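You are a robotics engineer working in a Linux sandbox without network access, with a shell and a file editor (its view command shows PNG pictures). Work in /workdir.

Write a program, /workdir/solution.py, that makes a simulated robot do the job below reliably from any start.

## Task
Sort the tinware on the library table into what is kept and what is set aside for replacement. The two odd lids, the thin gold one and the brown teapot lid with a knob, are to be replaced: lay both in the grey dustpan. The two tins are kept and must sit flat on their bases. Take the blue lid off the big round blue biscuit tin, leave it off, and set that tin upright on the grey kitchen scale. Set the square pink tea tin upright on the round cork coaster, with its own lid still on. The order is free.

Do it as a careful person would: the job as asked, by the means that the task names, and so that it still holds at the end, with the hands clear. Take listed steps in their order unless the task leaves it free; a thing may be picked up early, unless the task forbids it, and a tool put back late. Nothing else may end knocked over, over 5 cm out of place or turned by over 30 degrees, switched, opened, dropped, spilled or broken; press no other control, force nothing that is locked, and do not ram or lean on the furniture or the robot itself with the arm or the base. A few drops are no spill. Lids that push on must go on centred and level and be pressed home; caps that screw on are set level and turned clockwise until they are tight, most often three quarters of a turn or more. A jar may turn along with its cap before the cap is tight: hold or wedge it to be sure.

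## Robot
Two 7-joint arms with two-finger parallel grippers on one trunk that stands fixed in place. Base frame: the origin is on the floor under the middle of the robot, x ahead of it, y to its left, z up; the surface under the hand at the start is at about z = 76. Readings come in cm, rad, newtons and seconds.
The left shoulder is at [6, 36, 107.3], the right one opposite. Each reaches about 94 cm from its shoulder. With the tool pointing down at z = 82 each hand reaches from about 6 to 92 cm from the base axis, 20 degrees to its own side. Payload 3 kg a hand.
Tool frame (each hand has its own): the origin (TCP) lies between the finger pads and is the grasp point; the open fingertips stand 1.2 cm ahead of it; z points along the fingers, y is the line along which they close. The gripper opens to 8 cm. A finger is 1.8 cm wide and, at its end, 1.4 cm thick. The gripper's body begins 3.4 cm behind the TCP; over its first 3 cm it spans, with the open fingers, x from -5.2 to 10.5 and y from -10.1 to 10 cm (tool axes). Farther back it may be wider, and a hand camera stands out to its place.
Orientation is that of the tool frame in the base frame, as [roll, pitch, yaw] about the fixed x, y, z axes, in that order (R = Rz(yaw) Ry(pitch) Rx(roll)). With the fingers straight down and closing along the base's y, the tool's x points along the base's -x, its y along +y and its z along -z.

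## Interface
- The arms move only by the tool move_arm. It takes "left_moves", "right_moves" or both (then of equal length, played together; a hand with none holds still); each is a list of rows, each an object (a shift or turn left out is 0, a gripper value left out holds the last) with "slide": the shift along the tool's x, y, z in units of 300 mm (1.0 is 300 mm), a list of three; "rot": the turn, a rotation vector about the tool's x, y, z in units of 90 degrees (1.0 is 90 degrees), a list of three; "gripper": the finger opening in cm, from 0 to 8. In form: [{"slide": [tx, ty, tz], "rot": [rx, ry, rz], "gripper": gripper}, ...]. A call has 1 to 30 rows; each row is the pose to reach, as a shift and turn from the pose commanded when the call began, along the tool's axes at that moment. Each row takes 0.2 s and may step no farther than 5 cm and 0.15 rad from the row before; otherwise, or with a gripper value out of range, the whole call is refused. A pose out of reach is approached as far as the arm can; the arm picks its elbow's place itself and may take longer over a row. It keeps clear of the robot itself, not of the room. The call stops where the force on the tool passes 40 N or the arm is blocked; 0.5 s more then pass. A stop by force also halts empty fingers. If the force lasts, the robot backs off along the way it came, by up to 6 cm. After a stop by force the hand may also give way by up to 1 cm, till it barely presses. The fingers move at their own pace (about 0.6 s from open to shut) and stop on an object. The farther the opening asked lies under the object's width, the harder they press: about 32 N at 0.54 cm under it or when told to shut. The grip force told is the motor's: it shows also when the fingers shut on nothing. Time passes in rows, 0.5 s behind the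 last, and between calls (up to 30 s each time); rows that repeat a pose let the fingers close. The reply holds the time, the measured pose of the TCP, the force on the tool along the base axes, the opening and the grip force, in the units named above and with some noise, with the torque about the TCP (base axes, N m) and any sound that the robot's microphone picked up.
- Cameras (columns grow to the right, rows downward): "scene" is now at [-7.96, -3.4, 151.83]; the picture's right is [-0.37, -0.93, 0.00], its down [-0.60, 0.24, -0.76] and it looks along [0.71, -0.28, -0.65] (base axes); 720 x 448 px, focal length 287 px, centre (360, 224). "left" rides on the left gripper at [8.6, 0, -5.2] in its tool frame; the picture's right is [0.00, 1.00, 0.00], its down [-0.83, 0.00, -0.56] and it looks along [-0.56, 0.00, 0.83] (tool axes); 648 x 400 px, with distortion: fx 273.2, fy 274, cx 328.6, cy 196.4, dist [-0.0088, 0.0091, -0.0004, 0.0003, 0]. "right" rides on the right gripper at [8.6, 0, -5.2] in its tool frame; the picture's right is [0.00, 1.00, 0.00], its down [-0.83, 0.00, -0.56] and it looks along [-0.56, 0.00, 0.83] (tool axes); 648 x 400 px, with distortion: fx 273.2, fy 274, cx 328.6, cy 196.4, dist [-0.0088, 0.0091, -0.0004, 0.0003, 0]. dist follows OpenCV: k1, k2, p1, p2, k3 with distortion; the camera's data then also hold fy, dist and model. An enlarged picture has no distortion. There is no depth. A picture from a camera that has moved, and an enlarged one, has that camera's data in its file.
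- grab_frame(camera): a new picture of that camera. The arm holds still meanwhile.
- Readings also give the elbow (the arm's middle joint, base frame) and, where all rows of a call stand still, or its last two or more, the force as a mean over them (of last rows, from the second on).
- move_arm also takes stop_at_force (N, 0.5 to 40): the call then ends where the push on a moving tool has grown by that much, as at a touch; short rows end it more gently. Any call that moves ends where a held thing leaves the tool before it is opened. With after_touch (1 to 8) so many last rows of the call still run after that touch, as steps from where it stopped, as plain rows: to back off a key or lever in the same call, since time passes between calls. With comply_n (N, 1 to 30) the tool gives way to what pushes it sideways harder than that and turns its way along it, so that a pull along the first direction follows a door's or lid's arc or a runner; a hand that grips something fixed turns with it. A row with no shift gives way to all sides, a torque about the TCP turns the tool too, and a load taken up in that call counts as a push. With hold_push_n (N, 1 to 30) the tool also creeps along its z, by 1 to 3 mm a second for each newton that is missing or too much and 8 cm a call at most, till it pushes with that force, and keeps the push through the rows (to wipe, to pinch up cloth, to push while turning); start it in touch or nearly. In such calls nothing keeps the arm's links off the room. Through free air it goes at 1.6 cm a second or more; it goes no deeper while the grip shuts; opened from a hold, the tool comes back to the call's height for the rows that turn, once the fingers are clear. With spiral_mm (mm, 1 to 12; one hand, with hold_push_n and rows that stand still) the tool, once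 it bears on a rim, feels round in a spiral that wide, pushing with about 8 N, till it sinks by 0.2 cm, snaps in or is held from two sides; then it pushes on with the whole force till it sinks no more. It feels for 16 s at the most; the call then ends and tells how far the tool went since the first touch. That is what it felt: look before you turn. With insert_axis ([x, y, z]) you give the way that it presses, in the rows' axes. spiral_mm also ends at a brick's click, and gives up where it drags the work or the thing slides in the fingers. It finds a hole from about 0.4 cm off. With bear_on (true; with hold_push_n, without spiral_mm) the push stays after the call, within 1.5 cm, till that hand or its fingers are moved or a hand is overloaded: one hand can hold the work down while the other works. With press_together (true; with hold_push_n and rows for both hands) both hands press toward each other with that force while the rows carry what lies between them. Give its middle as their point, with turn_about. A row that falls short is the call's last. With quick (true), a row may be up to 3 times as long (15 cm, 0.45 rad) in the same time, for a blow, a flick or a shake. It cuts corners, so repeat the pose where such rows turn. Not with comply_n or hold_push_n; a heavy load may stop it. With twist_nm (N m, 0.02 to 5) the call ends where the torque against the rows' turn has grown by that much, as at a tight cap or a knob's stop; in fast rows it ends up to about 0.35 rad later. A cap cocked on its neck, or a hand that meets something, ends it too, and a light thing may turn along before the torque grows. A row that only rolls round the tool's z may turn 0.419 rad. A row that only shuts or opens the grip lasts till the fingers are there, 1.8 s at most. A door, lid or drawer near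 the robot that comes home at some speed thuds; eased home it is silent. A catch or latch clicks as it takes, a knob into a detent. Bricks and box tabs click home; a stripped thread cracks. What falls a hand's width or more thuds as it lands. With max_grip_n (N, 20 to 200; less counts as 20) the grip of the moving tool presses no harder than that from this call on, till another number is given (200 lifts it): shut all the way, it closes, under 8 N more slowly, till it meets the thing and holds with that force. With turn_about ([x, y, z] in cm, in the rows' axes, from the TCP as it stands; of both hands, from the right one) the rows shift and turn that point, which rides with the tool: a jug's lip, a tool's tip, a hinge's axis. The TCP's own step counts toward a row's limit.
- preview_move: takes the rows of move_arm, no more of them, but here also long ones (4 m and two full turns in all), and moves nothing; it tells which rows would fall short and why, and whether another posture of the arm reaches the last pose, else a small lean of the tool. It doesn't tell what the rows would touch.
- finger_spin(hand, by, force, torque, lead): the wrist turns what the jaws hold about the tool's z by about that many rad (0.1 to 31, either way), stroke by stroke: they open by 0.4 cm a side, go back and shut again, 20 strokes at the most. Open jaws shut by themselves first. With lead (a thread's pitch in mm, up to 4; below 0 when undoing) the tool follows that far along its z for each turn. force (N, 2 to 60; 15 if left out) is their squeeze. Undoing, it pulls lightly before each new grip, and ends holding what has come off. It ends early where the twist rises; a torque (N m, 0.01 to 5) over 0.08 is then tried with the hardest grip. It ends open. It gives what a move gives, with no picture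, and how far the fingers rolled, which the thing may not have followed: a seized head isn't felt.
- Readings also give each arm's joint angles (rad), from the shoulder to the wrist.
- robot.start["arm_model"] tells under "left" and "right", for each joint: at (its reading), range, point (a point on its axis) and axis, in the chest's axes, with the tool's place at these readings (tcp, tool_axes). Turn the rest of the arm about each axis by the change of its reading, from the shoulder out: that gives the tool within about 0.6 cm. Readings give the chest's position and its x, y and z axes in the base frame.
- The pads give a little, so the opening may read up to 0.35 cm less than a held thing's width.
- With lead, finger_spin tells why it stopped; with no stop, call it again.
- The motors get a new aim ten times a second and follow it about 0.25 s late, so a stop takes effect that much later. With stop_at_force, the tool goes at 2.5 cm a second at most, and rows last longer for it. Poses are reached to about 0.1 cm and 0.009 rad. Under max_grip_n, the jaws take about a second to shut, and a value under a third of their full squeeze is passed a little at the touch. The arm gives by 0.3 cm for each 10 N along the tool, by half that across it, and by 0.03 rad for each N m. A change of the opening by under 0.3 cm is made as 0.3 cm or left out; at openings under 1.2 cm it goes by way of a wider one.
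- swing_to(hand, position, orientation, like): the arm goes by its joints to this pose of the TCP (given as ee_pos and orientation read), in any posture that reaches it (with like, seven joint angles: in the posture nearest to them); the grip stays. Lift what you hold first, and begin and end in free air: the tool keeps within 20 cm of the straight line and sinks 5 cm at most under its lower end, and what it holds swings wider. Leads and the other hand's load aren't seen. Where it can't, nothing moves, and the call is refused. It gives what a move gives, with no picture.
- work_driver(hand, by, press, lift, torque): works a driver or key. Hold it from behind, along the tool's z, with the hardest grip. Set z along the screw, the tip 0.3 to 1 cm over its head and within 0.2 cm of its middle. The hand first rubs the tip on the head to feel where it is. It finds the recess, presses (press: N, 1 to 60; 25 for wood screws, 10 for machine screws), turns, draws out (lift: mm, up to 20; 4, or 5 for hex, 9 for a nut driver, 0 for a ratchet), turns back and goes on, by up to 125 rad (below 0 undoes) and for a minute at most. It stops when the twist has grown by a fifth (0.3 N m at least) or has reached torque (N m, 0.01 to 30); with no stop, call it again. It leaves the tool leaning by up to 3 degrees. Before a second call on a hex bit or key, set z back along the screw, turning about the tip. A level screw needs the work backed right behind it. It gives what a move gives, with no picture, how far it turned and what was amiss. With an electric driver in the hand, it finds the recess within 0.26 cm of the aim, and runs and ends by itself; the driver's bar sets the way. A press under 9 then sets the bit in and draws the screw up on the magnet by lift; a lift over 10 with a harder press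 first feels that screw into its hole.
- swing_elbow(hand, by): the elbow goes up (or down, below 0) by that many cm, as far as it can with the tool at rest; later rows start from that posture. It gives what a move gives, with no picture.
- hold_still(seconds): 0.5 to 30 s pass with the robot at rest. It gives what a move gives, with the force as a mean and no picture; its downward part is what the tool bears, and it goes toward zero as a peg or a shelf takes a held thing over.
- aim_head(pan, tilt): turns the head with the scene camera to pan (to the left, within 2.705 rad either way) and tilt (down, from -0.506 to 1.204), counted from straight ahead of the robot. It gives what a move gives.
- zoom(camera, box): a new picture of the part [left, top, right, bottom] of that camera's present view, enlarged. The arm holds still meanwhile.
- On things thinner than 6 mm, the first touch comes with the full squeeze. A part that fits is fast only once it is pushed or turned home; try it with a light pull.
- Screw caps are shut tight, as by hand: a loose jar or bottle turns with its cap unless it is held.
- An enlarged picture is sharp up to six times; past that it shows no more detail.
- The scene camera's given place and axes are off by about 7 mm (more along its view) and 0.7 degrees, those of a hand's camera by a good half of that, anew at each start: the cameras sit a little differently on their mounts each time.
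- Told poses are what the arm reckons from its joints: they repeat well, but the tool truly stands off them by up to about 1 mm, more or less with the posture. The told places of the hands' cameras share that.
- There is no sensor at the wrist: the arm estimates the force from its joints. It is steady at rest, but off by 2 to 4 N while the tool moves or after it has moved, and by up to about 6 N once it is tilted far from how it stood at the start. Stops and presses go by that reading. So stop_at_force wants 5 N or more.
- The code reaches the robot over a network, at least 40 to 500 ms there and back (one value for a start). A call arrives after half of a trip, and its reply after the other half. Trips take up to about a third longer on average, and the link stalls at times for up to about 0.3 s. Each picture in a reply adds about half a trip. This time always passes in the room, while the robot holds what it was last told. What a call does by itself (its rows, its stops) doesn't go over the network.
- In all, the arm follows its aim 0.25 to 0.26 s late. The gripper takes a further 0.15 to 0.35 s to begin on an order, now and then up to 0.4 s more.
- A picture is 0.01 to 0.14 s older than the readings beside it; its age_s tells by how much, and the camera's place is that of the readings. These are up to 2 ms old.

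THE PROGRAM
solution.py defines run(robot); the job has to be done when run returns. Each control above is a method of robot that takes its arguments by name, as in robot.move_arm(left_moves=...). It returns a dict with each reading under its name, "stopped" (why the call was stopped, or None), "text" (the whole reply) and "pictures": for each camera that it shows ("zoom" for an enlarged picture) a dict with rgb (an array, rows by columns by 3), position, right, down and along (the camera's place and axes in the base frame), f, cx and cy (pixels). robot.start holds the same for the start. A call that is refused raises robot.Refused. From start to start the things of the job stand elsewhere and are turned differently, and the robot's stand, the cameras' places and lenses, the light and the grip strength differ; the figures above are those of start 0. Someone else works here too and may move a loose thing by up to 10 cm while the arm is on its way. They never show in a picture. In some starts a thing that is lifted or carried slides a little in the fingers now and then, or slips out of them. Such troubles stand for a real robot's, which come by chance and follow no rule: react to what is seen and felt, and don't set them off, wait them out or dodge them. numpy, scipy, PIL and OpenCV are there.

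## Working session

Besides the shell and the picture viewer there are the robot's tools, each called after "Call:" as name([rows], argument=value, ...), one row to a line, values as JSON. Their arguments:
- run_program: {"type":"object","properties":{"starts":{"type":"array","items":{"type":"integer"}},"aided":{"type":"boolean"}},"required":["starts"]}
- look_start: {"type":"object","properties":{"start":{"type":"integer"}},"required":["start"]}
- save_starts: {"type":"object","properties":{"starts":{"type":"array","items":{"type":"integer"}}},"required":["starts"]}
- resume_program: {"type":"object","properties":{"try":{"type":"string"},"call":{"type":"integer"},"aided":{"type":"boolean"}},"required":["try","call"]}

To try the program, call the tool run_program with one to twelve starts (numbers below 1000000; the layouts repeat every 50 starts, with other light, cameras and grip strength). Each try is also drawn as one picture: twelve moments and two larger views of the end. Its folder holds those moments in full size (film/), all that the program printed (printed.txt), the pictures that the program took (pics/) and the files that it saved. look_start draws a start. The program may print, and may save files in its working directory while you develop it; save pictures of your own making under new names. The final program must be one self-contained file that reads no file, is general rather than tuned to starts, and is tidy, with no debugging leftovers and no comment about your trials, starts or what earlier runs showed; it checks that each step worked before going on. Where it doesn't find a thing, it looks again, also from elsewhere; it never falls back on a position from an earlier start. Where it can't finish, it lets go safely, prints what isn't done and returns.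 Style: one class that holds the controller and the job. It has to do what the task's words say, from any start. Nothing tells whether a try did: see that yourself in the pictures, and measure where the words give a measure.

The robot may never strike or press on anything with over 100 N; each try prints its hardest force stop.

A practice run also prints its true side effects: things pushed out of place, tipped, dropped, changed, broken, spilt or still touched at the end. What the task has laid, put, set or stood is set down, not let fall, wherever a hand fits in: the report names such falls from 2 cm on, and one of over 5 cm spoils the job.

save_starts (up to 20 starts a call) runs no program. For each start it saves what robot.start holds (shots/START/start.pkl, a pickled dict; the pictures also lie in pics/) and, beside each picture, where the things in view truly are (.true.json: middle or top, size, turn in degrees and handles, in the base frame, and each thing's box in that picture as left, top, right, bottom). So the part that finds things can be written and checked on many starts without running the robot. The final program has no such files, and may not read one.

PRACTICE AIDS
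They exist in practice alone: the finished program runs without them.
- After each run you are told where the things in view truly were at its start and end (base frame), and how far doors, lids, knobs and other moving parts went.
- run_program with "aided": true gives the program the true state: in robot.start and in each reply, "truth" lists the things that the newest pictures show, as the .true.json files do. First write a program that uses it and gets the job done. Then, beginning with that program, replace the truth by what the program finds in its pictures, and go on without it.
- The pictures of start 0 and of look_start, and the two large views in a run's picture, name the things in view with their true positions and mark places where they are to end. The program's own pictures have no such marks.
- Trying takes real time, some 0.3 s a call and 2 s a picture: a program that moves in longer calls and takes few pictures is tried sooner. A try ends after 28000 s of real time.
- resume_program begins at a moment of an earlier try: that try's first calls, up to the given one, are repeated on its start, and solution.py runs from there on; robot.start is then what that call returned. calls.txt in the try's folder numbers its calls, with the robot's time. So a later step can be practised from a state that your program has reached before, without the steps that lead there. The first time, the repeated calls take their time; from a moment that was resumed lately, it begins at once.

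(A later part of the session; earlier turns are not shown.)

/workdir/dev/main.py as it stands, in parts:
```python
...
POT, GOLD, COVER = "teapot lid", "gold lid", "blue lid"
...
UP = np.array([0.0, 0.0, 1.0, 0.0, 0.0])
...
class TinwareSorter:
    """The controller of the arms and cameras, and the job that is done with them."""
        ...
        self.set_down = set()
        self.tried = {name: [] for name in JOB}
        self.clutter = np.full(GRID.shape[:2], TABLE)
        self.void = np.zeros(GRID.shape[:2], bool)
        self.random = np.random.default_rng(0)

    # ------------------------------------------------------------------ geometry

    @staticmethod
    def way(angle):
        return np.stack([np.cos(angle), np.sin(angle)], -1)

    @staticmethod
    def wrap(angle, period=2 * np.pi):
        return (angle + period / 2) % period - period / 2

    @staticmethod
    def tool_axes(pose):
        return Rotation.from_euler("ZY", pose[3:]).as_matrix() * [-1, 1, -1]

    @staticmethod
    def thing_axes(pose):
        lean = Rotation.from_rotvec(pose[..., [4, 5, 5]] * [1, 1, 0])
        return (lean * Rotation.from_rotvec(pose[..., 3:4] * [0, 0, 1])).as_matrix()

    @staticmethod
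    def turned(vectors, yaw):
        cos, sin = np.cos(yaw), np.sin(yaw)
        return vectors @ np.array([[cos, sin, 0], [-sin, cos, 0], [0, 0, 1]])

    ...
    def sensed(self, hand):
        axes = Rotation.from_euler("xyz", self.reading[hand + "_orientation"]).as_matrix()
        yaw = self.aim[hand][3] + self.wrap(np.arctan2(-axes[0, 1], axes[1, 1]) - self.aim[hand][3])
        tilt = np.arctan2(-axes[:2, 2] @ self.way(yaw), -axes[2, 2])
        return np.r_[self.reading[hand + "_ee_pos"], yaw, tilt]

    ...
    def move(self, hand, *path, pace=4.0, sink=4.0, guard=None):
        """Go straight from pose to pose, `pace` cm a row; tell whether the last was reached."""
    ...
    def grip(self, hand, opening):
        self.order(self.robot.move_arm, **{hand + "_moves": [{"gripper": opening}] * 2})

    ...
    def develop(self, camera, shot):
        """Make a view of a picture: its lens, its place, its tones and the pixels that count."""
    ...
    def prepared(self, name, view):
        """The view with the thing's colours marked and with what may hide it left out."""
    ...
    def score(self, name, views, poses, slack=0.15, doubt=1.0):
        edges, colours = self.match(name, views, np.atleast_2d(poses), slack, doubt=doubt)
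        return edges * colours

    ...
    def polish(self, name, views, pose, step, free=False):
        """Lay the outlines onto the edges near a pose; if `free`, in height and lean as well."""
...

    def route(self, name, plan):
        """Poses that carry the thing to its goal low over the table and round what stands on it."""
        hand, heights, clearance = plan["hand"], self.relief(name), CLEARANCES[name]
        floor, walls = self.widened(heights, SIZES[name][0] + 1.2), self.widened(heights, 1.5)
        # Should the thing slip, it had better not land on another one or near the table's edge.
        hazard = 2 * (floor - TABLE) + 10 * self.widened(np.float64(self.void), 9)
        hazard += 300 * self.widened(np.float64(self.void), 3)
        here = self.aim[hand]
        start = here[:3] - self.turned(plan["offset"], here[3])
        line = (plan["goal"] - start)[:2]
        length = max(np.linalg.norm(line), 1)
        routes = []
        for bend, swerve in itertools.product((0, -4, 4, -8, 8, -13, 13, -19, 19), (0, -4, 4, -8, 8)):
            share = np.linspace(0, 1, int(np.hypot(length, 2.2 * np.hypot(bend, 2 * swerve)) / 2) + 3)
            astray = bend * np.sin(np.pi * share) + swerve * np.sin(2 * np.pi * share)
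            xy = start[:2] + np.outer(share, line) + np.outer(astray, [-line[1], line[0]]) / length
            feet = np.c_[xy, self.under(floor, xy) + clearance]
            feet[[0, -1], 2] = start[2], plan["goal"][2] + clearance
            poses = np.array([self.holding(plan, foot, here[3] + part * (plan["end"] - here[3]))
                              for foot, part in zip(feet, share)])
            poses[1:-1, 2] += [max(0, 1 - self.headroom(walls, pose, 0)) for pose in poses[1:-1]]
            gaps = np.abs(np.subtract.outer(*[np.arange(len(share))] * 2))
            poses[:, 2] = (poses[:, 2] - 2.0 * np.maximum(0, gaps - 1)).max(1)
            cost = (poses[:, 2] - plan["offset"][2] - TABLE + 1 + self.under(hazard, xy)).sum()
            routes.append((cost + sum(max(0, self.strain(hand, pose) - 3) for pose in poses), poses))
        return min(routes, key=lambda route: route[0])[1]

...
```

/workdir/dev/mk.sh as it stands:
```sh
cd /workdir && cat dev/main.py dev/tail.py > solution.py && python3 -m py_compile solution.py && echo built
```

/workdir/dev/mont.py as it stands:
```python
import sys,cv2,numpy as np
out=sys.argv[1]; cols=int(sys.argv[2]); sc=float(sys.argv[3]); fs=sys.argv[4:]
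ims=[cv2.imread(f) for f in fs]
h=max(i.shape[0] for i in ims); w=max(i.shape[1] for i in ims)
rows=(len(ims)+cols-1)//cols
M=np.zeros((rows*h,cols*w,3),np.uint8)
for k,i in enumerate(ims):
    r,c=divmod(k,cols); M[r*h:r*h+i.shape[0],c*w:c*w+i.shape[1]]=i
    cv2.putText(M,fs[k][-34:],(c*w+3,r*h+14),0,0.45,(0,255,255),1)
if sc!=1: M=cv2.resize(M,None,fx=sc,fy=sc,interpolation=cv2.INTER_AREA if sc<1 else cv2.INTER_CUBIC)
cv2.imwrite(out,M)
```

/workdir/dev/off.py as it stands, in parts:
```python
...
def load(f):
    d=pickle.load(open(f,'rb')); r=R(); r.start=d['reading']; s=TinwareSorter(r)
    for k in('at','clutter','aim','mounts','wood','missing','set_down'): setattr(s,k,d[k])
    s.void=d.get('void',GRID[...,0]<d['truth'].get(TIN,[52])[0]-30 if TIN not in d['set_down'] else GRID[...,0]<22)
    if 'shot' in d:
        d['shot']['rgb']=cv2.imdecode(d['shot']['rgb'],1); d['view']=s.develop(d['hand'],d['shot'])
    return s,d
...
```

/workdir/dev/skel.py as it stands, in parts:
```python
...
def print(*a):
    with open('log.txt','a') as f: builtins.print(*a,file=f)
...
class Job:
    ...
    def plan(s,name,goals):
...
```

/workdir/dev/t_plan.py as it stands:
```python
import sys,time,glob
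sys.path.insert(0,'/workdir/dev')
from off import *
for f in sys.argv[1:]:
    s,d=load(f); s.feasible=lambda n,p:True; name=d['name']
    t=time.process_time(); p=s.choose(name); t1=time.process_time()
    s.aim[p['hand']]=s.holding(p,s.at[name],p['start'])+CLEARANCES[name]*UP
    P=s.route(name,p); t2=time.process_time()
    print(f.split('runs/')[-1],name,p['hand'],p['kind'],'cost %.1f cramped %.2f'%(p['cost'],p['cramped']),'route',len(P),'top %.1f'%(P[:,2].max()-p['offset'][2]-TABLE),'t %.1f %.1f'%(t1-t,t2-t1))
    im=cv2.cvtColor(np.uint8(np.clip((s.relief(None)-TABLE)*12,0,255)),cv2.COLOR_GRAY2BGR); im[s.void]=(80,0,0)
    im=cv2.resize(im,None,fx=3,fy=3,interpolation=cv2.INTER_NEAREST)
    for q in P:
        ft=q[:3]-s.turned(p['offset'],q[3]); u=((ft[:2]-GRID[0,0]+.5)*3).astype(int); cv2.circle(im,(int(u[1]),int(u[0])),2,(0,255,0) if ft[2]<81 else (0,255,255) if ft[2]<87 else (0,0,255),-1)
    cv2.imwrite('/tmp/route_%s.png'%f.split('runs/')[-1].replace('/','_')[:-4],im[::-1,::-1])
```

View /tmp/m.png

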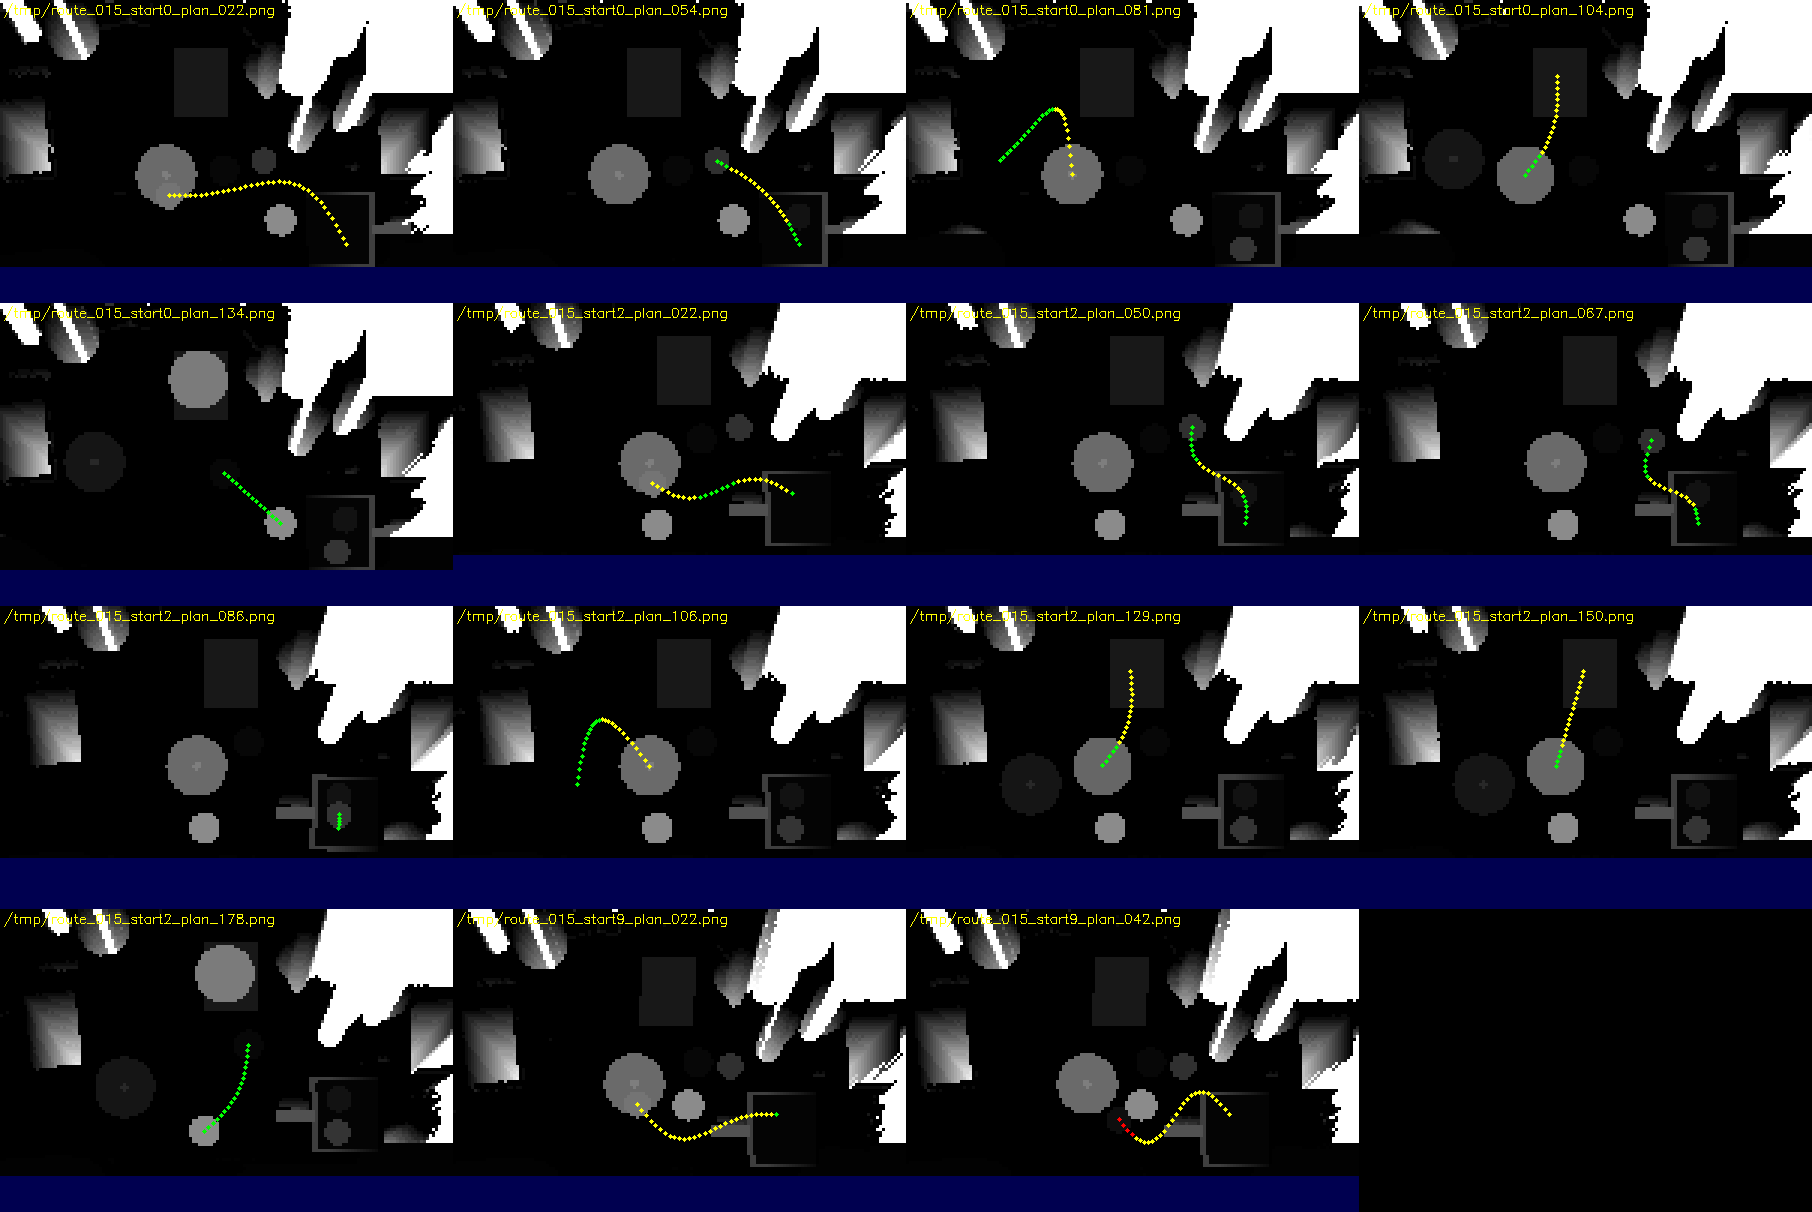

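```bash
cd /workdir && python3 - <<'EOF'
s=open('dev/main.py').read()
def rep(a,b):
    global s
    assert s.count(a)==1,(s.count(a),a)
    s=s.replace(a,b)
rep('''        line = (plan["goal"] - start)[:2]
        length = max(np.linalg.norm(line), 1)
        routes = []
        for bend, swerve in itertools.product((0, -4, 4, -8, 8, -13, 13, -19, 19), (0, -4, 4, -8, 8)):
            share = np.linspace(0, 1, int(np.hypot(length, 2.2 * np.hypot(bend, 2 * swerve)) / 2) + 3)
            astray = bend * np.sin(np.pi * share) + swerve * np.sin(2 * np.pi * share)
            xy = start[:2] + np.outer(share, line) + np.outer(astray, [-line[1], line[0]]) / length
            feet''','''        routes = []
        for xy in self.curves(start[:2], plan["goal"][:2]):
            share = np.linspace(0, 1, len(xy))
            feet''')
rep('''    def route(self, name, plan):''','''    @staticmethod
    def curves(start, end):
        """Straight, bowed and S-shaped ways between two places, in steps of about 2 cm."""
        line, share = end - start, np.linspace(0, 1, 60)
        across = np.array([-line[1], line[0]]) / max(np.linalg.norm(line), 1)
        for bow, swerve in itertools.product((0, -4, 4, -8, 8, -13, 13, -19, 19), (0, -4, 4, -8, 8)):
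            astray = bow * np.sin(np.pi * share) + swerve * np.sin(2 * np.pi * share)
            curve = start + np.outer(share, line) + np.outer(astray, across)
            run = np.r_[0, np.cumsum(np.linalg.norm(np.diff(curve, axis=0), axis=1))]
            marks = np.linspace(0, run[-1], int(run[-1] / 2) + 3)
            yield np.transpose([np.interp(marks, run, axis) for axis in curve.T])

    def route(self, name, plan):''')
open('dev/main.py','w').write(s)
EOF
sh dev/mk.sh; rm -f /tmp/route_*; python3 dev/t_plan.py runs/015_start9/plan_022.pkl runs/015_start9/plan_042.pkl runs/015_start2/plan_*.pkl runs/015_start0/plan_*.pkl runs/015_start4/plan_0*.pkl >/dev/null;  python3 dev/mont.py /tmp/m.png 5 0.7 /tmp/route_*.png
```

```text
built
```

View /tmp/m.png

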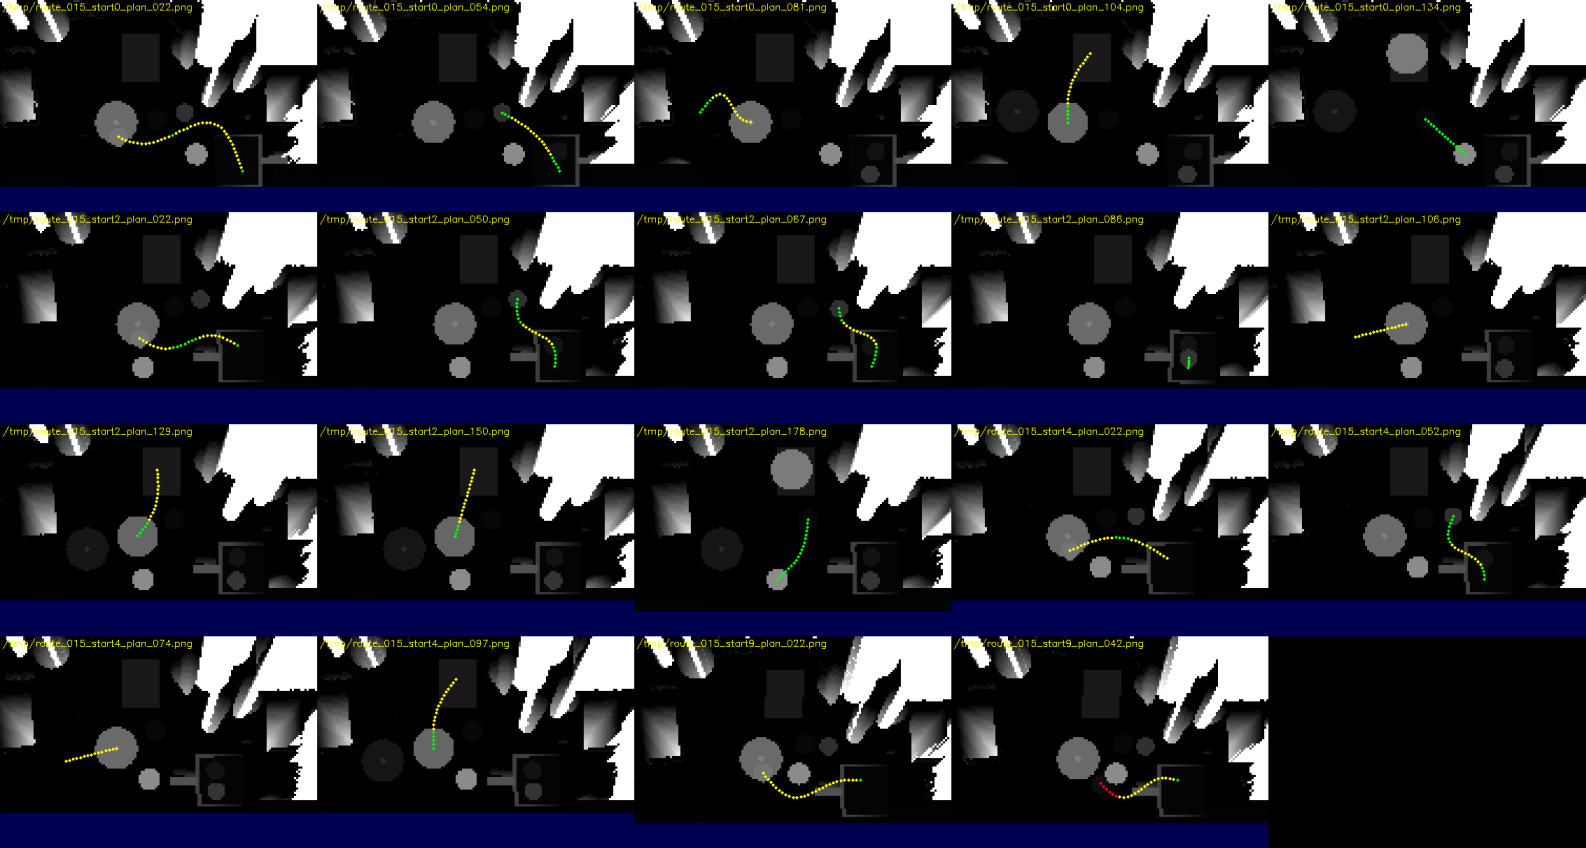

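Call:
resume_program(try="015_start9", call=40, aided=true)

```text
start 9: the program ran to its end; ended at 608 s after 260 calls; force stops 0; side effects: none; picture: runs/016_start9/film.png
truly, at the start (base frame, cm): wax tin lid middle [45.2, 14.0, 85.2], turned -90.0 degrees; dustpan top [37.0, -32.0, 76.5], turned -90.0 degrees; teapot lid middle [58.0, -17.0, 78.0], turned -90.0 degrees; biscuit tin middle [52.0, 15.0, 80.2], turned -90.0 degrees; kitchen scale pan top [84.8, 4.0, 77.8], turned -90.0 degrees; tea tin middle [45.2, -3.0, 81.6], turned 24.0 degrees; coaster middle [59.2, -6.1, 76.3], turned 180.0 degrees; lid middle [52.0, 15.0, 84.8], turned -90.0 degrees; lid middle [45.2, -3.0, 86.7], turned 24.0 degrees; mug middle [64.0, -31.0, 80.7], turned -70.0 degrees; dustpan middle [37.0, -28.2, 79.2], turned -90.0 degrees; teaspoon middle [54.0, -42.0, 76.7], turned -85.0 degrees; kettle lid middle [87.4, -30.6, 97.5], turned to -0.0 degrees (shut 0.0, open 82.0); mug middle [69.0, -45.0, 80.7], turned -120.0 degrees; kettle switch middle [76.7, -33.1, 79.8], turned to 0.0 degrees (shut 0.0, open 14.0); milk jug middle [80.0, -16.0, 81.0], turned 90.0 degrees
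truly, at the end (base frame, cm): wax tin lid middle [34.6, 5.9, 76.4], turned 140.0 degrees; dustpan top [37.0, -32.0, 76.5], turned -90.0 degrees; teapot lid middle [42.0, -32.3, 78.4], turned -90.0 degrees; biscuit tin middle [85.3, 4.3, 82.0], turned -85.0 degrees; tea tin middle [59.2, -6.3, 82.2], turned 30.0 degrees; coaster middle [59.2, -6.1, 76.3], turned 180.0 degrees; book middle [61.0, -63.0, 77.5], turned -179.0 degrees; book middle [62.0, 61.0, 77.5], turned 38.0 degrees; lid middle [45.8, 39.1, 77.7], turned -90.0 degrees; teaspoon middle [54.0, -42.0, 76.7], turned -85.0 degrees; water jug middle [63.0, -84.0, 86.5], turned 70.0 degrees; dustpan middle [37.0, -28.2, 79.2], turned -90.0 degrees; right table drawer middle [41.1, -58.3, 65.3], slid to 0.0 (shut 0.0, open 28.1)
truly, parts that move: kettle lid turns from 0 (shut) to 82 (open) degrees: -0 at the start, -0 to -0 on the way, -0 at the end; kettle switch turns from 0 (shut) to 14 (open) degrees: 0 at the start, 0 to 0 on the way, 0 at the end; right table drawer slides from 0 (shut) to 281 (open) mm: 0 at the start, 0 to 0 on the way, 0 at the end; kitchen scale tare button slides from 0 (shut) to 2 (open) mm: -0 at the start, -0 to -0 on the way, -0 at the end; middle table drawer slides from 0 (shut) to 281 (open) mm: 0 at the start, 0 to 0 on the way, 0 at the end; left table drawer slides from 0 (shut) to 281 (open) mm: 0 at the start, 0 to 0 on the way, 0 at the end
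Not done: the gold lid is not in its place on the dustpan
```

```bash
cd /workdir && cut -c1-200 runs/016_start9/log.txt | grep -v '^survey\|^mounts' | sed 's/; the commanded.*call/ call/' 
```

```text
plan gold lid {'hand': 'right', 'kind': 1.0, 'tilt': 0.0, 'offset': [-3.3, 0.0, 1.4], 'goal': [43.54, -35.48, 76.35], 'start': -0.52, 'end': 0.26, 'entry': 0.0, 'exit': 0.0, 'cost': 195.31, 'cramped':
plan teapot lid {'hand': 'right', 'kind': 0.0, 'tilt': 0.0, 'offset': [0.0, 0.0, 3.6], 'goal': [42.04, -32.48, 76.35], 'start': -0.79, 'end': -0.79, 'entry': 0.0, 'exit': 0.0, 'cost': 1.49, 'cramped':
  approach True ([0.05, -0.1, 0.0],) shows 0.45 0.59 0.46 call 30
  in_hand True w 1.86 f 34.7 [0.0, 0.0, 3.6]   call 32
  route 14 top 6.4
  in_hand True w 1.86 f 35.2 [0.0, 0.0, 3.6]   call 33
  in_hand True w 1.86 f 35.0 [0.0, 0.0, 3.6]   call 34
  touch 0.21
plan gold lid {'hand': 'left', 'kind': 1.0, 'tilt': 0.0, 'offset': [-3.3, 0.0, 1.4], 'goal': [30.55, -35.5, 76.35], 'start': -0.52, 'end': -2.62, 'entry': 0.0, 'exit': 0.0, 'cost': 208.22, 'cramped': 
plan blue lid {'hand': 'left', 'kind': 0.0, 'tilt': 0.0, 'offset': [0.0, 0.0, 3.2], 'goal': [46.0, 39.0, 76.0], 'start': -0.26, 'end': -0.26, 'entry': 0.0, 'exit': 0.0, 'cost': 0.3, 'cramped': 0.0}
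  touch -0.13
  approach True ([0.03, -0.02, 0.0],) shows 0.93 0.90 0.78 call 54
  in_hand True w 1.96 f 35.1 [0.0, 0.0, 3.2]   call 56
  route 15 top 10.7
  in_hand True w 1.96 f 35.4 [0.0, 0.0, 3.2]   call 57
  in_hand True w 1.96 f 35.1 [0.0, 0.0, 3.2]   call 58
  touch -0.03
plan gold lid {'hand': 'left', 'kind': 1.0, 'tilt': 0.0, 'offset': [-3.3, 0.0, 1.4], 'goal': [30.55, -35.49, 76.35], 'start': -0.52, 'end': -2.62, 'entry': 0.0, 'exit': 0.0, 'cost': 192.21, 'cramped':
plan biscuit tin {'hand': 'left', 'kind': 0.0, 'tilt': 0.0, 'offset': [0.0, -9.47, 6.2], 'goal': [85.06, 4.46, 77.8], 'start': -1.83, 'end': -1.83, 'entry': 0.0, 'exit': 0.0, 'cost': 2.87, 'cramped': 
  approach True ([0.09, 0.13, 0.0],) shows 0.89 0.84 0.76 call 76
  in_hand True w 0.44 f 34.9 [0.8, -9.44, 6.1] ([-0.04, 0.13, 0.48], 'tilt', 1.0) shows 0.72 call 79
  route 20 top 5.0
  in_hand True w 0.44 f 34.8 [0.7, -9.44, 6.1] ([-0.05, 0.13, 0.55], 'tilt', 1.0) shows 0.71 call 81
  in_hand True w 0.44 f 35.3 [0.8, -9.44, 6.0] ([0.04, 0.16, 0.61], 'tilt', 1.0) shows 0.69 call 83
  in_hand True w 0.44 f 35.4 [0.7, -9.44, 6.1] ([-0.01, 0.1, 0.52], 'tilt', 1.0) shows 0.72 call 85
  in_hand True w 0.44 f 35.3 [0.8, -9.44, 6.1] ([-0.12, 0.09, 0.59], 'tilt', 1.0) shows 0.72 call 87
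  in_hand True w 0.44 f 34.7 [0.8, -9.44, 6.0] ([-0.04, 0.19, 0.69], 'tilt', 1.0) shows 0.65 call 89
  touch 0.25
plan gold lid {'hand': 'left', 'kind': 1.0, 'tilt': 0.0, 'offset': [-3.3, 0.0, 1.4], 'goal': [30.55, -35.49, 76.35], 'start': -1.05, 'end': -2.62, 'entry': 0.0, 'exit': 0.0, 'cost': 24.74, 'cramped': 
plan tea tin {'hand': 'right', 'kind': 0.0, 'tilt': 0.0, 'offset': [0.0, 0.0, 8.7], 'goal': [59.29, -6.08, 76.6], 'start': 0.41, 'end': 0.52, 'entry': -1.0, 'exit': -1.0, 'cost': -0.22, 'cramped': 0.0
  approach True ([0.03, 0.02, 0.0], 'yaw', 0.1) shows 0.87 0.83 0.67 call 108
  in_hand True w 7.36 f 34.9 [0.0, 0.0, 8.7] ([0.12, 0.06, 0.01],) shows 0.72 call 111
  route 10 top 1.5
  in_hand True w 7.36 f 34.9 [-0.1, 0.0, 8.8] ([0.27, 0.09, -0.12],) shows 0.71 call 113
  in_hand True w 7.36 f 34.9 [-0.1, 0.0, 8.8] ([0.16, 0.11, -0.07],) shows 0.72 call 115
  in_hand True w 7.36 f 34.8 [-0.1, 0.0, 8.8] ([0.15, 0.1, -0.07],) shows 0.73 call 117
  touch -0.07
  preview left hand would fall short: row 8 (row 8: the arm would meet the other arm; short by 15.6 cm and 0.0 rad; another posture of the arm reaches
plan gold lid {'hand': 'left', 'kind': 0.0, 'tilt': 0.0, 'offset': [0.0, -4.35, 1.4], 'goal': [32.06, -32.48, 76.35], 'start': -1.31, 'end': 0.26, 'entry': 0.0, 'exit': 0.0, 'cost': 5.4, 'cramped': 0.
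  touch 0.61
  approach True ([-0.11, 0.07, 0.0], 'tilt', 180.0) shows 0.89 0.89 0.83 call 140
  in_hand True w 0.0 f 24.9 [0.9, -4.26, 2.1] ([-0.33, 1.04, 1.25], 'tilt', 180.0) shows 0.32 call 143
  route 28 top 6.4
  in_hand False w 0.0 f 24.8 [0.9, -4.26, 2.1] ([5.51, -14.56, 4.06], 'tilt', 180.0) shows 0.01 call 145
  in_hand False w 0.0 f 24.8 [0.9, -4.26, 2.1] ([5.51, -14.56, 4.06], 'tilt', 180.0) shows 0.01 call 146
  in_hand False w 0.0 f 24.8 [0.9, -4.26, 2.1] ([5.51, -14.56, 4.06], 'tilt', 180.0) shows 0.01 call 147
  FIND gold lid scene True 0.79 ([-1.16, -0.13, 1.25], 'tilt', 180.0) call 152 survey
  preview left hand would fall short: row 8 (row 8: the arm would meet the other arm; short by 16.8 cm and 0.0 rad; another posture of the arm reaches
plan gold lid {'hand': 'left', 'kind': 1.0, 'tilt': 0.0, 'offset': [3.3, 0.0, 1.4], 'goal': [30.55, -35.46, 76.35], 'start': -0.26, 'end': -0.26, 'entry': 0.0, 'exit': 0.0, 'cost': 13.58, 'cramped': 0
  touch -0.15
  approach True ([-0.02, -0.01, 0.0], 'tilt', 180.0) shows 0.88 0.88 0.82 call 164
  in_hand False w 0.0 f 26.2 [3.3, 0.0, 1.4] ([-0.02, 0.01, -0.05], 'tilt', 180.0)  call 165
  in_hand False w 0.0 f 26.2 [3.3, 0.0, 1.4] ([-0.02, 0.01, -0.05], 'tilt', 180.0)  call 165
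  in_hand False w 0.0 f 26.2 [3.3, 0.0, 1.4] ([-0.02, 0.01, -0.05], 'tilt', 180.0)  call 165
  FIND gold lid scene True 0.81 ([-2.08, 0.62, 0.0], 'tilt', 180.0) call 170 survey
  preview left hand would fall short: row 8 (row 8: the arm would meet the other arm; short by 17.0 cm and 0.0 rad; another posture of the arm reaches
  preview left hand would fall short: row 6, 7, 8 (row 6: the arm would meet the other arm; short by 8.3 cm and 2.217 rad; another posture of the arm 
plan gold lid {'hand': 'left', 'kind': 1.0, 'tilt': 0.0, 'offset': [3.3, 0.0, 1.4], 'goal': [30.54, -35.48, 76.35], 'start': -0.79, 'end': -0.26, 'entry': 0.0, 'exit': 0.0, 'cost': 13.73, 'cramped': 0
  FIND gold lid left True 0.89 ([-2.05, 0.6, 0.0], 'tilt', 180.0) call 176 approach gold lid
  touch -0.17
  approach True ([-2.05, 0.6, 0.0], 'tilt', 180.0) shows 0.89 0.89 0.85 call 183
  in_hand False w 0.0 f 27.4 [3.3, 0.0, 1.4] ([-2.03, 0.66, -0.07], 'tilt', 180.0)  call 184
  in_hand False w 0.0 f 27.4 [3.3, 0.0, 1.4] ([-2.03, 0.66, -0.07], 'tilt', 180.0)  call 184
  in_hand False w 0.0 f 27.4 [3.3, 0.0, 1.4] ([-2.03, 0.66, -0.07], 'tilt', 180.0)  call 184
  FIND gold lid scene True 0.83 ([-3.73, 2.05, 0.0], 'tilt', 180.0) call 189 survey
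  preview left hand would fall short: row 8 (row 8: the arm would meet the other arm; short by 15.6 cm and 0.0 rad; another posture of the arm reaches
  preview left hand would fall short: row 6, 7, 8 (row 6: the arm would meet the other arm; short by 8.4 cm and 2.217 rad; another posture of the arm 
plan gold lid {'hand': 'left', 'kind': 0.0, 'tilt': 0.0, 'offset': [0.0, 4.35, 1.4], 'goal': [30.54, -35.47, 76.35], 'start': -2.09, 'end': -2.09, 'entry': 0.0, 'exit': 0.0, 'cost': 6.08, 'cramped': 0
  FIND gold lid left True 0.86 ([-3.52, 2.09, 0.0], 'tilt', 180.0) call 195 approach gold lid
  !! moved gold lid [40.2, 4.4, 76.0, 2.08, 180.0] [36.6, 6.5, 76.0, 2.57, 180.0] call 200 approach gold lid
  touch 0.65
  approach True ([-0.03, 0.01, 0.0], 'tilt', 180.0) shows 0.86 0.84 0.77 call 203
  in_hand True w 0.0 f 27.5 [0.8, 4.28, 2.1] ([0.46, 0.62, 1.28], 'tilt', 180.0) shows 0.38 call 206
  route 28 top 8.0
  in_hand False w 0.0 f 26.9 [0.8, 4.28, 2.1] ([8.98, -14.16, 7.69], 'tilt', 180.0) shows 0.01 call 208
  in_hand False w 0.0 f 26.9 [0.8, 4.28, 2.1] ([8.98, -14.16, 7.69], 'tilt', 180.0) shows 0.01 call 209
  in_hand False w 0.0 f 26.9 [0.8, 4.28, 2.1] ([8.98, -14.16, 7.69], 'tilt', 180.0) shows 0.01 call 210
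  preview left hand would fall short: row 8 (row 8: the arm would meet the other arm; short by 15.5 cm and 0.0 rad; another posture of the arm reaches
  preview left hand would fall short: row 6, 7, 8 (row 6: the arm would meet the other arm; short by 8.5 cm and 2.234 rad; another posture of the arm 
plan gold lid {'hand': 'left', 'kind': 0.0, 'tilt': 0.0, 'offset': [0.0, -4.35, 1.4], 'goal': [32.04, -32.46, 76.35], 'start': 0.52, 'end': -0.26, 'entry': 0.0, 'exit': 0.0, 'cost': 4.51, 'cramped': 0
  touch 0.65
  approach True ([-0.01, -0.03, 0.0], 'tilt', 180.0) shows 0.90 0.89 0.79 call 229
  in_hand True w 0.0 f 27.5 [0.9, -4.26, 2.1] ([-0.73, -0.58, 1.29], 'tilt', 180.0) shows 0.32 call 232
  route 26 top 8.0
  in_hand False w 0.0 f 27.2 [0.9, -4.26, 2.1] ([8.39, -12.74, 2.26], 'tilt', 180.0) shows -0.00 call 234
  in_hand False w 0.0 f 27.2 [0.9, -4.26, 2.1] ([8.39, -12.74, 2.26], 'tilt', 180.0) shows 0.00 call 235
  in_hand False w 0.0 f 27.2 [0.9, -4.26, 2.1] ([8.39, -12.74, 2.26], 'tilt', 180.0) shows 0.00 call 236
  FIND gold lid scene True 0.81 ([-1.12, -0.15, 1.29], 'tilt', 180.0) call 241 survey
  preview left hand would fall short: row 6, 7, 8 (row 6: the arm would meet the other arm; short by 8.4 cm and 2.234 rad; another posture of the arm 
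  preview left hand would fall short: row 8 (row 8: the arm would meet the other arm; short by 17.0 cm and 0.0 rad; another posture of the arm reaches
plan gold lid {'hand': 'left', 'kind': 1.0, 'tilt': 0.0, 'offset': [3.3, 0.0, 1.4], 'goal': [30.54, -35.47, 76.35], 'start': 0.26, 'end': -0.26, 'entry': 0.0, 'exit': 0.0, 'cost': 14.31, 'cramped': 0.
  touch -0.15
  approach True ([-0.03, -0.01, 0.0], 'tilt', 180.0) shows 0.88 0.86 0.77 call 254
  in_hand False w 0.0 f 26.5 [3.3, 0.0, 1.4] ([2.0, 0.63, -0.04], 'tilt', 180.0)  call 255
  in_hand False w 0.0 f 26.5 [3.3, 0.0, 1.4] ([2.0, 0.63, -0.04], 'tilt', 180.0)  call 255
  in_hand False w 0.0 f 26.5 [3.3, 0.0, 1.4] ([2.0, 0.63, -0.04], 'tilt', 180.0)  call 255
END gold lid [-37.9, -2.4] z76.0 t180 teapot lid [0.3, 5.0] z76.3 t0 blue lid [-38.1, -36.3] z76.0 t0 biscuit tin [0.5, 0.3] z77.8 t0 tea tin [-0.0, 0.2] z76.6 t0 tealid [0.0, 0.0, 9.8]
```

```bash
cd /workdir && grep -h 'in_hand' runs/01[345]_*/log.txt | grep -E '4\.[23]' | awk '{print $2,$4,$6}' | sort | uniq -c | sort -k3,3n | awk '$3<1' | head -50 | column -c 200; head -3 runs/016_start9/calls.txt; sed -n 200,208p runs/016_start9/calls.txt; ls runs/016_start9/ | head -80 | column -c 200
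```

```text
1 1.4 s aim_head
2 5.0 s move_arm
3 8.7 s move_arm
200 415.2 s move_arm
201 419.6 s move_arm
202 423.5 s move_arm
203 424.4 s move_arm
204 424.7 s grab_frame
205 426.9 s move_arm
206 428.7 s move_arm
207 430.5 s move_arm
208 435.9 s move_armbash: column: command not found
bash: column: command not found
```

```bash
cd /workdir && grep -h 'in_hand' runs/01[345]_*/log.txt | grep -E ', -?4\.[23][0-9]?,' | awk '{print $2,$4,$6}' | sort | uniq -c | sort -k3,3n | tr '\n' ';'; echo; ls runs/016_start9/ | tr '\n' ' '; grep -n preview runs/016_start9/calls.txt | tr '\n' ' '
```

```text
      1 False 0.0 25.5;      1 True 0.0 25.5;      1 True 0.0 41.1;      2 False 0.0 25.2;      3 False 0.0 27.4;      5 False 0.0 27.1;      1 True 0.02 31.6;      1 True 0.02 31.8;      1 True 0.02 31.9;      1 True 0.02 32.1;      1 True 0.02 32.2;      1 True 0.02 37.6;      1 True 0.02 37.8;      1 True 0.02 40.7;      1 True 0.04 31.4;      1 True 0.04 32.1;      1 True 0.04 32.2;      1 True 0.04 32.5;      1 True 0.04 32.6;      1 True 0.04 32.8;      1 True 0.04 39.0;      1 True 0.04 39.1;      2 True 0.04 31.9;      2 True 0.04 32.3;      1 True 0.07 35.0;      1 True 0.07 35.3;      1 True 0.08 34.5;      1 True 0.09 34.5;      1 True 0.14 29.8;      1 True 0.14 30.0;      1 True 0.14 30.1;      2 True 0.14 29.9;      1 True 0.15 31.8;      1 True 0.15 32.0;      1 True 0.15 33.0;      1 True 0.16 39.2;      1 True 0.16 40.6;      3 True 0.16 40.1;      1 True 0.18 32.3;
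calls.txt film film.png log.txt pics plan_020.pkl plan_021.pkl plan_042.pkl plan_043.pkl plan_066.pkl plan_067.pkl plan_097.pkl plan_098.pkl plan_127.pkl plan_152.pkl plan_170.pkl plan_189.pkl plan_215.pkl plan_241.pkl printed.txt relief_020.png relief_042.png relief_066.png relief_097.png relief_127.png relief_152.png relief_170.png relief_189.png relief_215.png relief_241.png relief_260.png solution.py truth.json view_025.pkl view_027.pkl view_030.pkl view_047.pkl view_049.pkl view_054.pkl view_071.pkl view_073.pkl view_076.pkl view_079.pkl view_081.pkl view_083.pkl view_085.pkl view_087.pkl view_089.pkl view_102.pkl view_104.pkl view_107.pkl view_111.pkl view_113.pkl view_115.pkl view_117.pkl view_132.pkl view_134.pkl view_140.pkl view_143.pkl view_145.pkl view_146.pkl view_147.pkl view_157.pkl view_159.pkl view_164.pkl view_176.pkl view_178.pkl view_183.pkl view_195.pkl view_197.pkl view_203.pkl view_206.pkl view_208.pkl view_209.pkl view_210.pkl view_221.pkl view_223.pkl view_229.pkl view_232.pkl view_234.pkl view_235.pkl view_236.pkl view_247.pkl view_249.pkl view_254.pkl 23:23 55.9 s preview_move 61:61 138.3 s preview_move 62:62 138.7 s preview_move 83:83 184.8 s preview_move 84:84 185.1 s preview_move 107:107 238.5 s preview_move 108:108 238.8 s preview_move 138:138 300.3 s preview_move 139:139 300.6 s preview_move 168:168 357.6 s preview_move 169:169 357.9 s preview_move 193:193 403.8 s preview_move 194:194 404.1 s preview_move 211:211 443.7 s preview_move 212:212 444.0 s preview_move 213:213 444.4 s preview_move 230:230 482.0 s preview_move 231:231 482.4 s preview_move 232:232 482.7 s preview_move 256:256 529.8 s preview_move 257:257 530.2 s preview_move 258:258 530.6 s preview_move 282:282 575.2 s preview_move 283:283 575.6 s preview_move 284:284 576.1 s preview_move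 
```

```bash
cd /workdir && cat > dev/exp_chord.py <<'EOF'

def run(robot):
    s=TinwareSorter(robot); h='left'
    def truth():
        r=robot.grab_frame(camera=h); s.reading=r
        for t in r['truth']:
            if t['name']=='wax tin lid': return np.r_[t['centre'][:2],t['foot_top_z'][0],t.get('tilt',0)]
    def rel():
        t=truth(); p=s.sensed(h)
        return 'n/a' if t is None else np.round(np.r_[s.turned(p[:3]-t[:3],-p[3]),t[2]-76,t[3]],2).tolist(), s.reading[h+'_width'], s.reading[h+'_grip_force']
    out=open('exp.txt','w')
    def log(*a): print(*a,file=out,flush=True)
    z0=s.aim[h][2]; yaw=s.aim[h][3]
    for k,(off,to,extra,dz) in enumerate([(2.2,0,{},0),(2.2,7.6,{},0),(2.2,7.3,{},0),(2.2,0,{'max_grip_n':20},0)]):
        t=truth()
        if t is None: log('lost'); break
        if k:
            s.move(h,np.r_[t[:2]+3.4*s.way(yaw),z0+3,yaw,0],pace=1); s.move(h,np.r_[t[:2]+3.4*s.way(yaw),z0+dz,yaw,0],pace=0.3,guard=7)
        log('---',off,to,extra,'before',rel())
        s.move(h,np.r_[t[:2]+off*s.way(yaw),z0+dz,yaw,0],pace=0.2); log('slid',rel())
        s.reading=robot.move_arm(left_moves=[{'gripper':to}]*2,**extra); log('shut',rel())
        s.move(h,s.aim[h]+1.2*UP,pace=0.4); log('lift',rel())
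        robot.hold_still(seconds=10); log('wait',rel())
        s.move(h,s.aim[h]-1.2*UP,pace=0.3,guard=7); s.grip(h,8.0); s.move(h,s.aim[h]+np.r_[1.3*s.way(yaw),0,0,0],pace=0.4); s.move(h,s.aim[h]+3*UP,pace=1)
EOF
cat dev/main.py dev/exp_chord.py > solution.py
```

```text
(no output)
```

Call:
resume_program(try="016_start9", call=204, aided=true)

```text
start 9: the program ran to its end; ended at 425 s after 1 calls; force stops 0; side effects: wax lid was dropped, not set down; wax tin lid was let fall 10 cm into its place; picture: runs/017_start9/film.png
truly, at the start (base frame, cm): wax tin lid middle [45.2, 14.0, 85.2], turned -90.0 degrees; dustpan top [37.0, -32.0, 76.5], turned -90.0 degrees; teapot lid middle [58.0, -17.0, 78.0], turned -90.0 degrees; biscuit tin middle [52.0, 15.0, 80.2], turned -90.0 degrees; kitchen scale pan top [84.8, 4.0, 77.8], turned -90.0 degrees; tea tin middle [45.2, -3.0, 81.6], turned 24.0 degrees; coaster middle [59.2, -6.1, 76.3], turned 180.0 degrees; lid middle [52.0, 15.0, 84.8], turned -90.0 degrees; lid middle [45.2, -3.0, 86.7], turned 24.0 degrees; mug middle [64.0, -31.0, 80.7], turned -70.0 degrees; dustpan middle [37.0, -28.2, 79.2], turned -90.0 degrees; teaspoon middle [54.0, -42.0, 76.7], turned -85.0 degrees; kettle lid middle [87.4, -30.6, 97.5], turned to -0.0 degrees (shut 0.0, open 82.0); mug middle [69.0, -45.0, 80.7], turned -120.0 degrees; kettle switch middle [76.7, -33.1, 79.8], turned to 0.0 degrees (shut 0.0, open 14.0); milk jug middle [80.0, -16.0, 81.0], turned 90.0 degrees
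truly, at the end (base frame, cm): 
truly, parts that move: kettle lid turns from 0 (shut) to 82 (open) degrees: -0 at the start, -0 to -0 on the way, -0 at the end; kettle switch turns from 0 (shut) to 14 (open) degrees: 0 at the start, 0 to 0 on the way, 0 at the end; right table drawer slides from 0 (shut) to 281 (open) mm: 0 at the start, 0 to 0 on the way, 0 at the end; kitchen scale tare button slides from 0 (shut) to 2 (open) mm: -0 at the start, -0 to -0 on the way, -0 at the end; middle table drawer slides from 0 (shut) to 281 (open) mm: 0 at the start, 0 to 0 on the way, 0 at the end; left table drawer slides from 0 (shut) to 281 (open) mm: 0 at the start, 0 to 0 on the way, 0 at the end
```

```bash
cd /workdir && cat runs/017_start9/exp.txt
```

```text
lost
```

```bash
cd /workdir && python3 - <<'EOF'
import pickle,numpy as np
d=pickle.load(open('runs/016_start9/view_164.pkl','rb'))
s=open('dev/exp_chord.py').read()
a=s.index("    def truth():"); b=s.index("    def rel():")
s=s[:a]+'''    s.mounts={k:np.array(v) for k,v in %r.items()}; s.wood={k:np.float32(v) for k,v in %r.items()}
    s.at[GOLD]=np.array(%r)
    def truth():
        s.reading=robot.grab_frame(camera=h); v=s.prepared(GOLD,s.develop(h,s.reading['pictures'][h])); p=s.sensed(h)
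        a,z=(x.ravel() for x in np.meshgrid(np.arange(1,7,0.05),[0,max(0,p[2]-z0)]))
        P=np.c_[p[:2]-np.outer(a,s.way(p[3])),76+z,np.zeros((len(a),3))]
        sc=s.score(GOLD,[v],P,0.1,0.1); q=s.polish(GOLD,[v],P[sc.argmax()],0.3)
        return np.r_[q[:3],sc.max()]
'''%({k:v.tolist() for k,v in d['mounts'].items()},{k:v.tolist() for k,v in d['wood'].items()},d['at']['gold lid'].tolist())+s[b:]
open('dev/exp_chord.py','w').write(s)
EOF
cat dev/main.py dev/exp_chord.py > solution.py
```

```text
(no output)
```

Call:
resume_program(try="016_start9", call=204)

```text
start 9: the program crashed; ended at 425 s after 1 calls; force stops 0; side effects: wax lid was dropped, not set down; wax tin lid was let fall 10 cm into its place; picture: runs/018_start9/film.png
truly, at the start (base frame, cm): wax tin lid middle [45.2, 14.0, 85.2], turned -90.0 degrees; dustpan top [37.0, -32.0, 76.5], turned -90.0 degrees; teapot lid middle [58.0, -17.0, 78.0], turned -90.0 degrees; biscuit tin middle [52.0, 15.0, 80.2], turned -90.0 degrees; kitchen scale pan top [84.8, 4.0, 77.8], turned -90.0 degrees; tea tin middle [45.2, -3.0, 81.6], turned 24.0 degrees; coaster middle [59.2, -6.1, 76.3], turned 180.0 degrees; lid middle [52.0, 15.0, 84.8], turned -90.0 degrees; lid middle [45.2, -3.0, 86.7], turned 24.0 degrees; mug middle [64.0, -31.0, 80.7], turned -70.0 degrees; dustpan middle [37.0, -28.2, 79.2], turned -90.0 degrees; teaspoon middle [54.0, -42.0, 76.7], turned -85.0 degrees; kettle lid middle [87.4, -30.6, 97.5], turned to -0.0 degrees (shut 0.0, open 82.0); mug middle [69.0, -45.0, 80.7], turned -120.0 degrees; kettle switch middle [76.7, -33.1, 79.8], turned to 0.0 degrees (shut 0.0, open 14.0); milk jug middle [80.0, -16.0, 81.0], turned 90.0 degrees
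truly, at the end (base frame, cm): 
truly, parts that move: kettle lid turns from 0 (shut) to 82 (open) degrees: -0 at the start, -0 to -0 on the way, -0 at the end; kettle switch turns from 0 (shut) to 14 (open) degrees: 0 at the start, 0 to 0 on the way, 0 at the end
Traceback (most recent call last):
  File "solution.py", line 932, in run
    t=truth()
  File "solution.py", line 920, in truth
    s.reading=robot.grab_frame(camera=h); v=s.prepared(GOLD,s.develop(h,s.reading['pictures'][h])); p=s.sensed(h)
                                                            ~~~~~~~~~^^^^^^^^^^^^^^^^^^^^^^^^^^^^
  File "solution.py", line 287, in develop
    pose, half = self.sensed(camera), self.reading[camera + "_width"] / 2
                 ~~~~~~~~~~~^^^^^^^^
  File "solution.py", line 172, in sensed
    axes = Rotation.from_euler("xyz", self.reading[hand + "_orientation"]).as_matrix()
                                      ~~~~~~~~~~~~^^^^^^^^^^^^^^^^^^^^^^^
KeyError: 'left_orientation'
```

```bash
cd /workdir && cat runs/018_start9/exp.txt
```

```text
(no output)
```

```bash
cd /workdir && sed -i "s/s.reading=robot.grab_frame(camera=h); v=s.prepared(GOLD,s.develop(h,s.reading\['pictures'\]\[h\]))/v=s.prepared(GOLD,s.hand_view(h))/; s/robot.hold_still(seconds=10);/s.reading=robot.hold_still(seconds=10);/; s/    z0=s.aim\[h\]\[2\]; yaw/    z0=s.aim[h][2]; yaw/" dev/exp_chord.py && cat dev/main.py dev/exp_chord.py > solution.py && tail -30 solution.py | cut -c1-170
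```

```text
def run(robot):
    TinwareSorter(robot).run()

def run(robot):
    s=TinwareSorter(robot); h='left'
    s.mounts={k:np.array(v) for k,v in {'scene': [-0.3402289853732547, 0.2955598201201555, 0.12006889340588033, -0.09483748302986147, -0.06632190350944914, 1.078888222664
    s.at[GOLD]=np.array([40.18209298361276, 4.392901407415803, 76.0, 0.0, 0.0, 0.0])
    def truth():
        v=s.prepared(GOLD,s.hand_view(h)); p=s.sensed(h)
        a,z=(x.ravel() for x in np.meshgrid(np.arange(1,7,0.05),[0,max(0,p[2]-z0)]))
        P=np.c_[p[:2]-np.outer(a,s.way(p[3])),76+z,np.zeros((len(a),3))]
        sc=s.score(GOLD,[v],P,0.1,0.1); q=s.polish(GOLD,[v],P[sc.argmax()],0.3)
        return np.r_[q[:3],sc.max()]
    def rel():
        t=truth(); p=s.sensed(h)
        return 'n/a' if t is None else np.round(np.r_[s.turned(p[:3]-t[:3],-p[3]),t[2]-76,t[3]],2).tolist(), s.reading[h+'_width'], s.reading[h+'_grip_force']
    out=open('exp.txt','w')
    def log(*a): print(*a,file=out,flush=True)
    z0=s.aim[h][2]; yaw=s.aim[h][3]
    for k,(off,to,extra,dz) in enumerate([(2.2,0,{},0),(2.2,7.6,{},0),(2.2,7.3,{},0),(2.2,0,{'max_grip_n':20},0)]):
        t=truth()
        if t is None: log('lost'); break
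        if k:
            s.move(h,np.r_[t[:2]+3.4*s.way(yaw),z0+3,yaw,0],pace=1); s.move(h,np.r_[t[:2]+3.4*s.way(yaw),z0+dz,yaw,0],pace=0.3,guard=7)
        log('---',off,to,extra,'before',rel())
        s.move(h,np.r_[t[:2]+off*s.way(yaw),z0+dz,yaw,0],pace=0.2); log('slid',rel())
        s.reading=robot.move_arm(left_moves=[{'gripper':to}]*2,**extra); log('shut',rel())
        s.move(h,s.aim[h]+1.2*UP,pace=0.4); log('lift',rel())
        s.reading=robot.hold_still(seconds=10); log('wait',rel())
        s.move(h,s.aim[h]-1.2*UP,pace=0.3,guard=7); s.grip(h,8.0); s.move(h,s.aim[h]+np.r_[1.3*s.way(yaw),0,0,0],pace=0.4); s.move(h,s.aim[h]+3*UP,pace=1)
```

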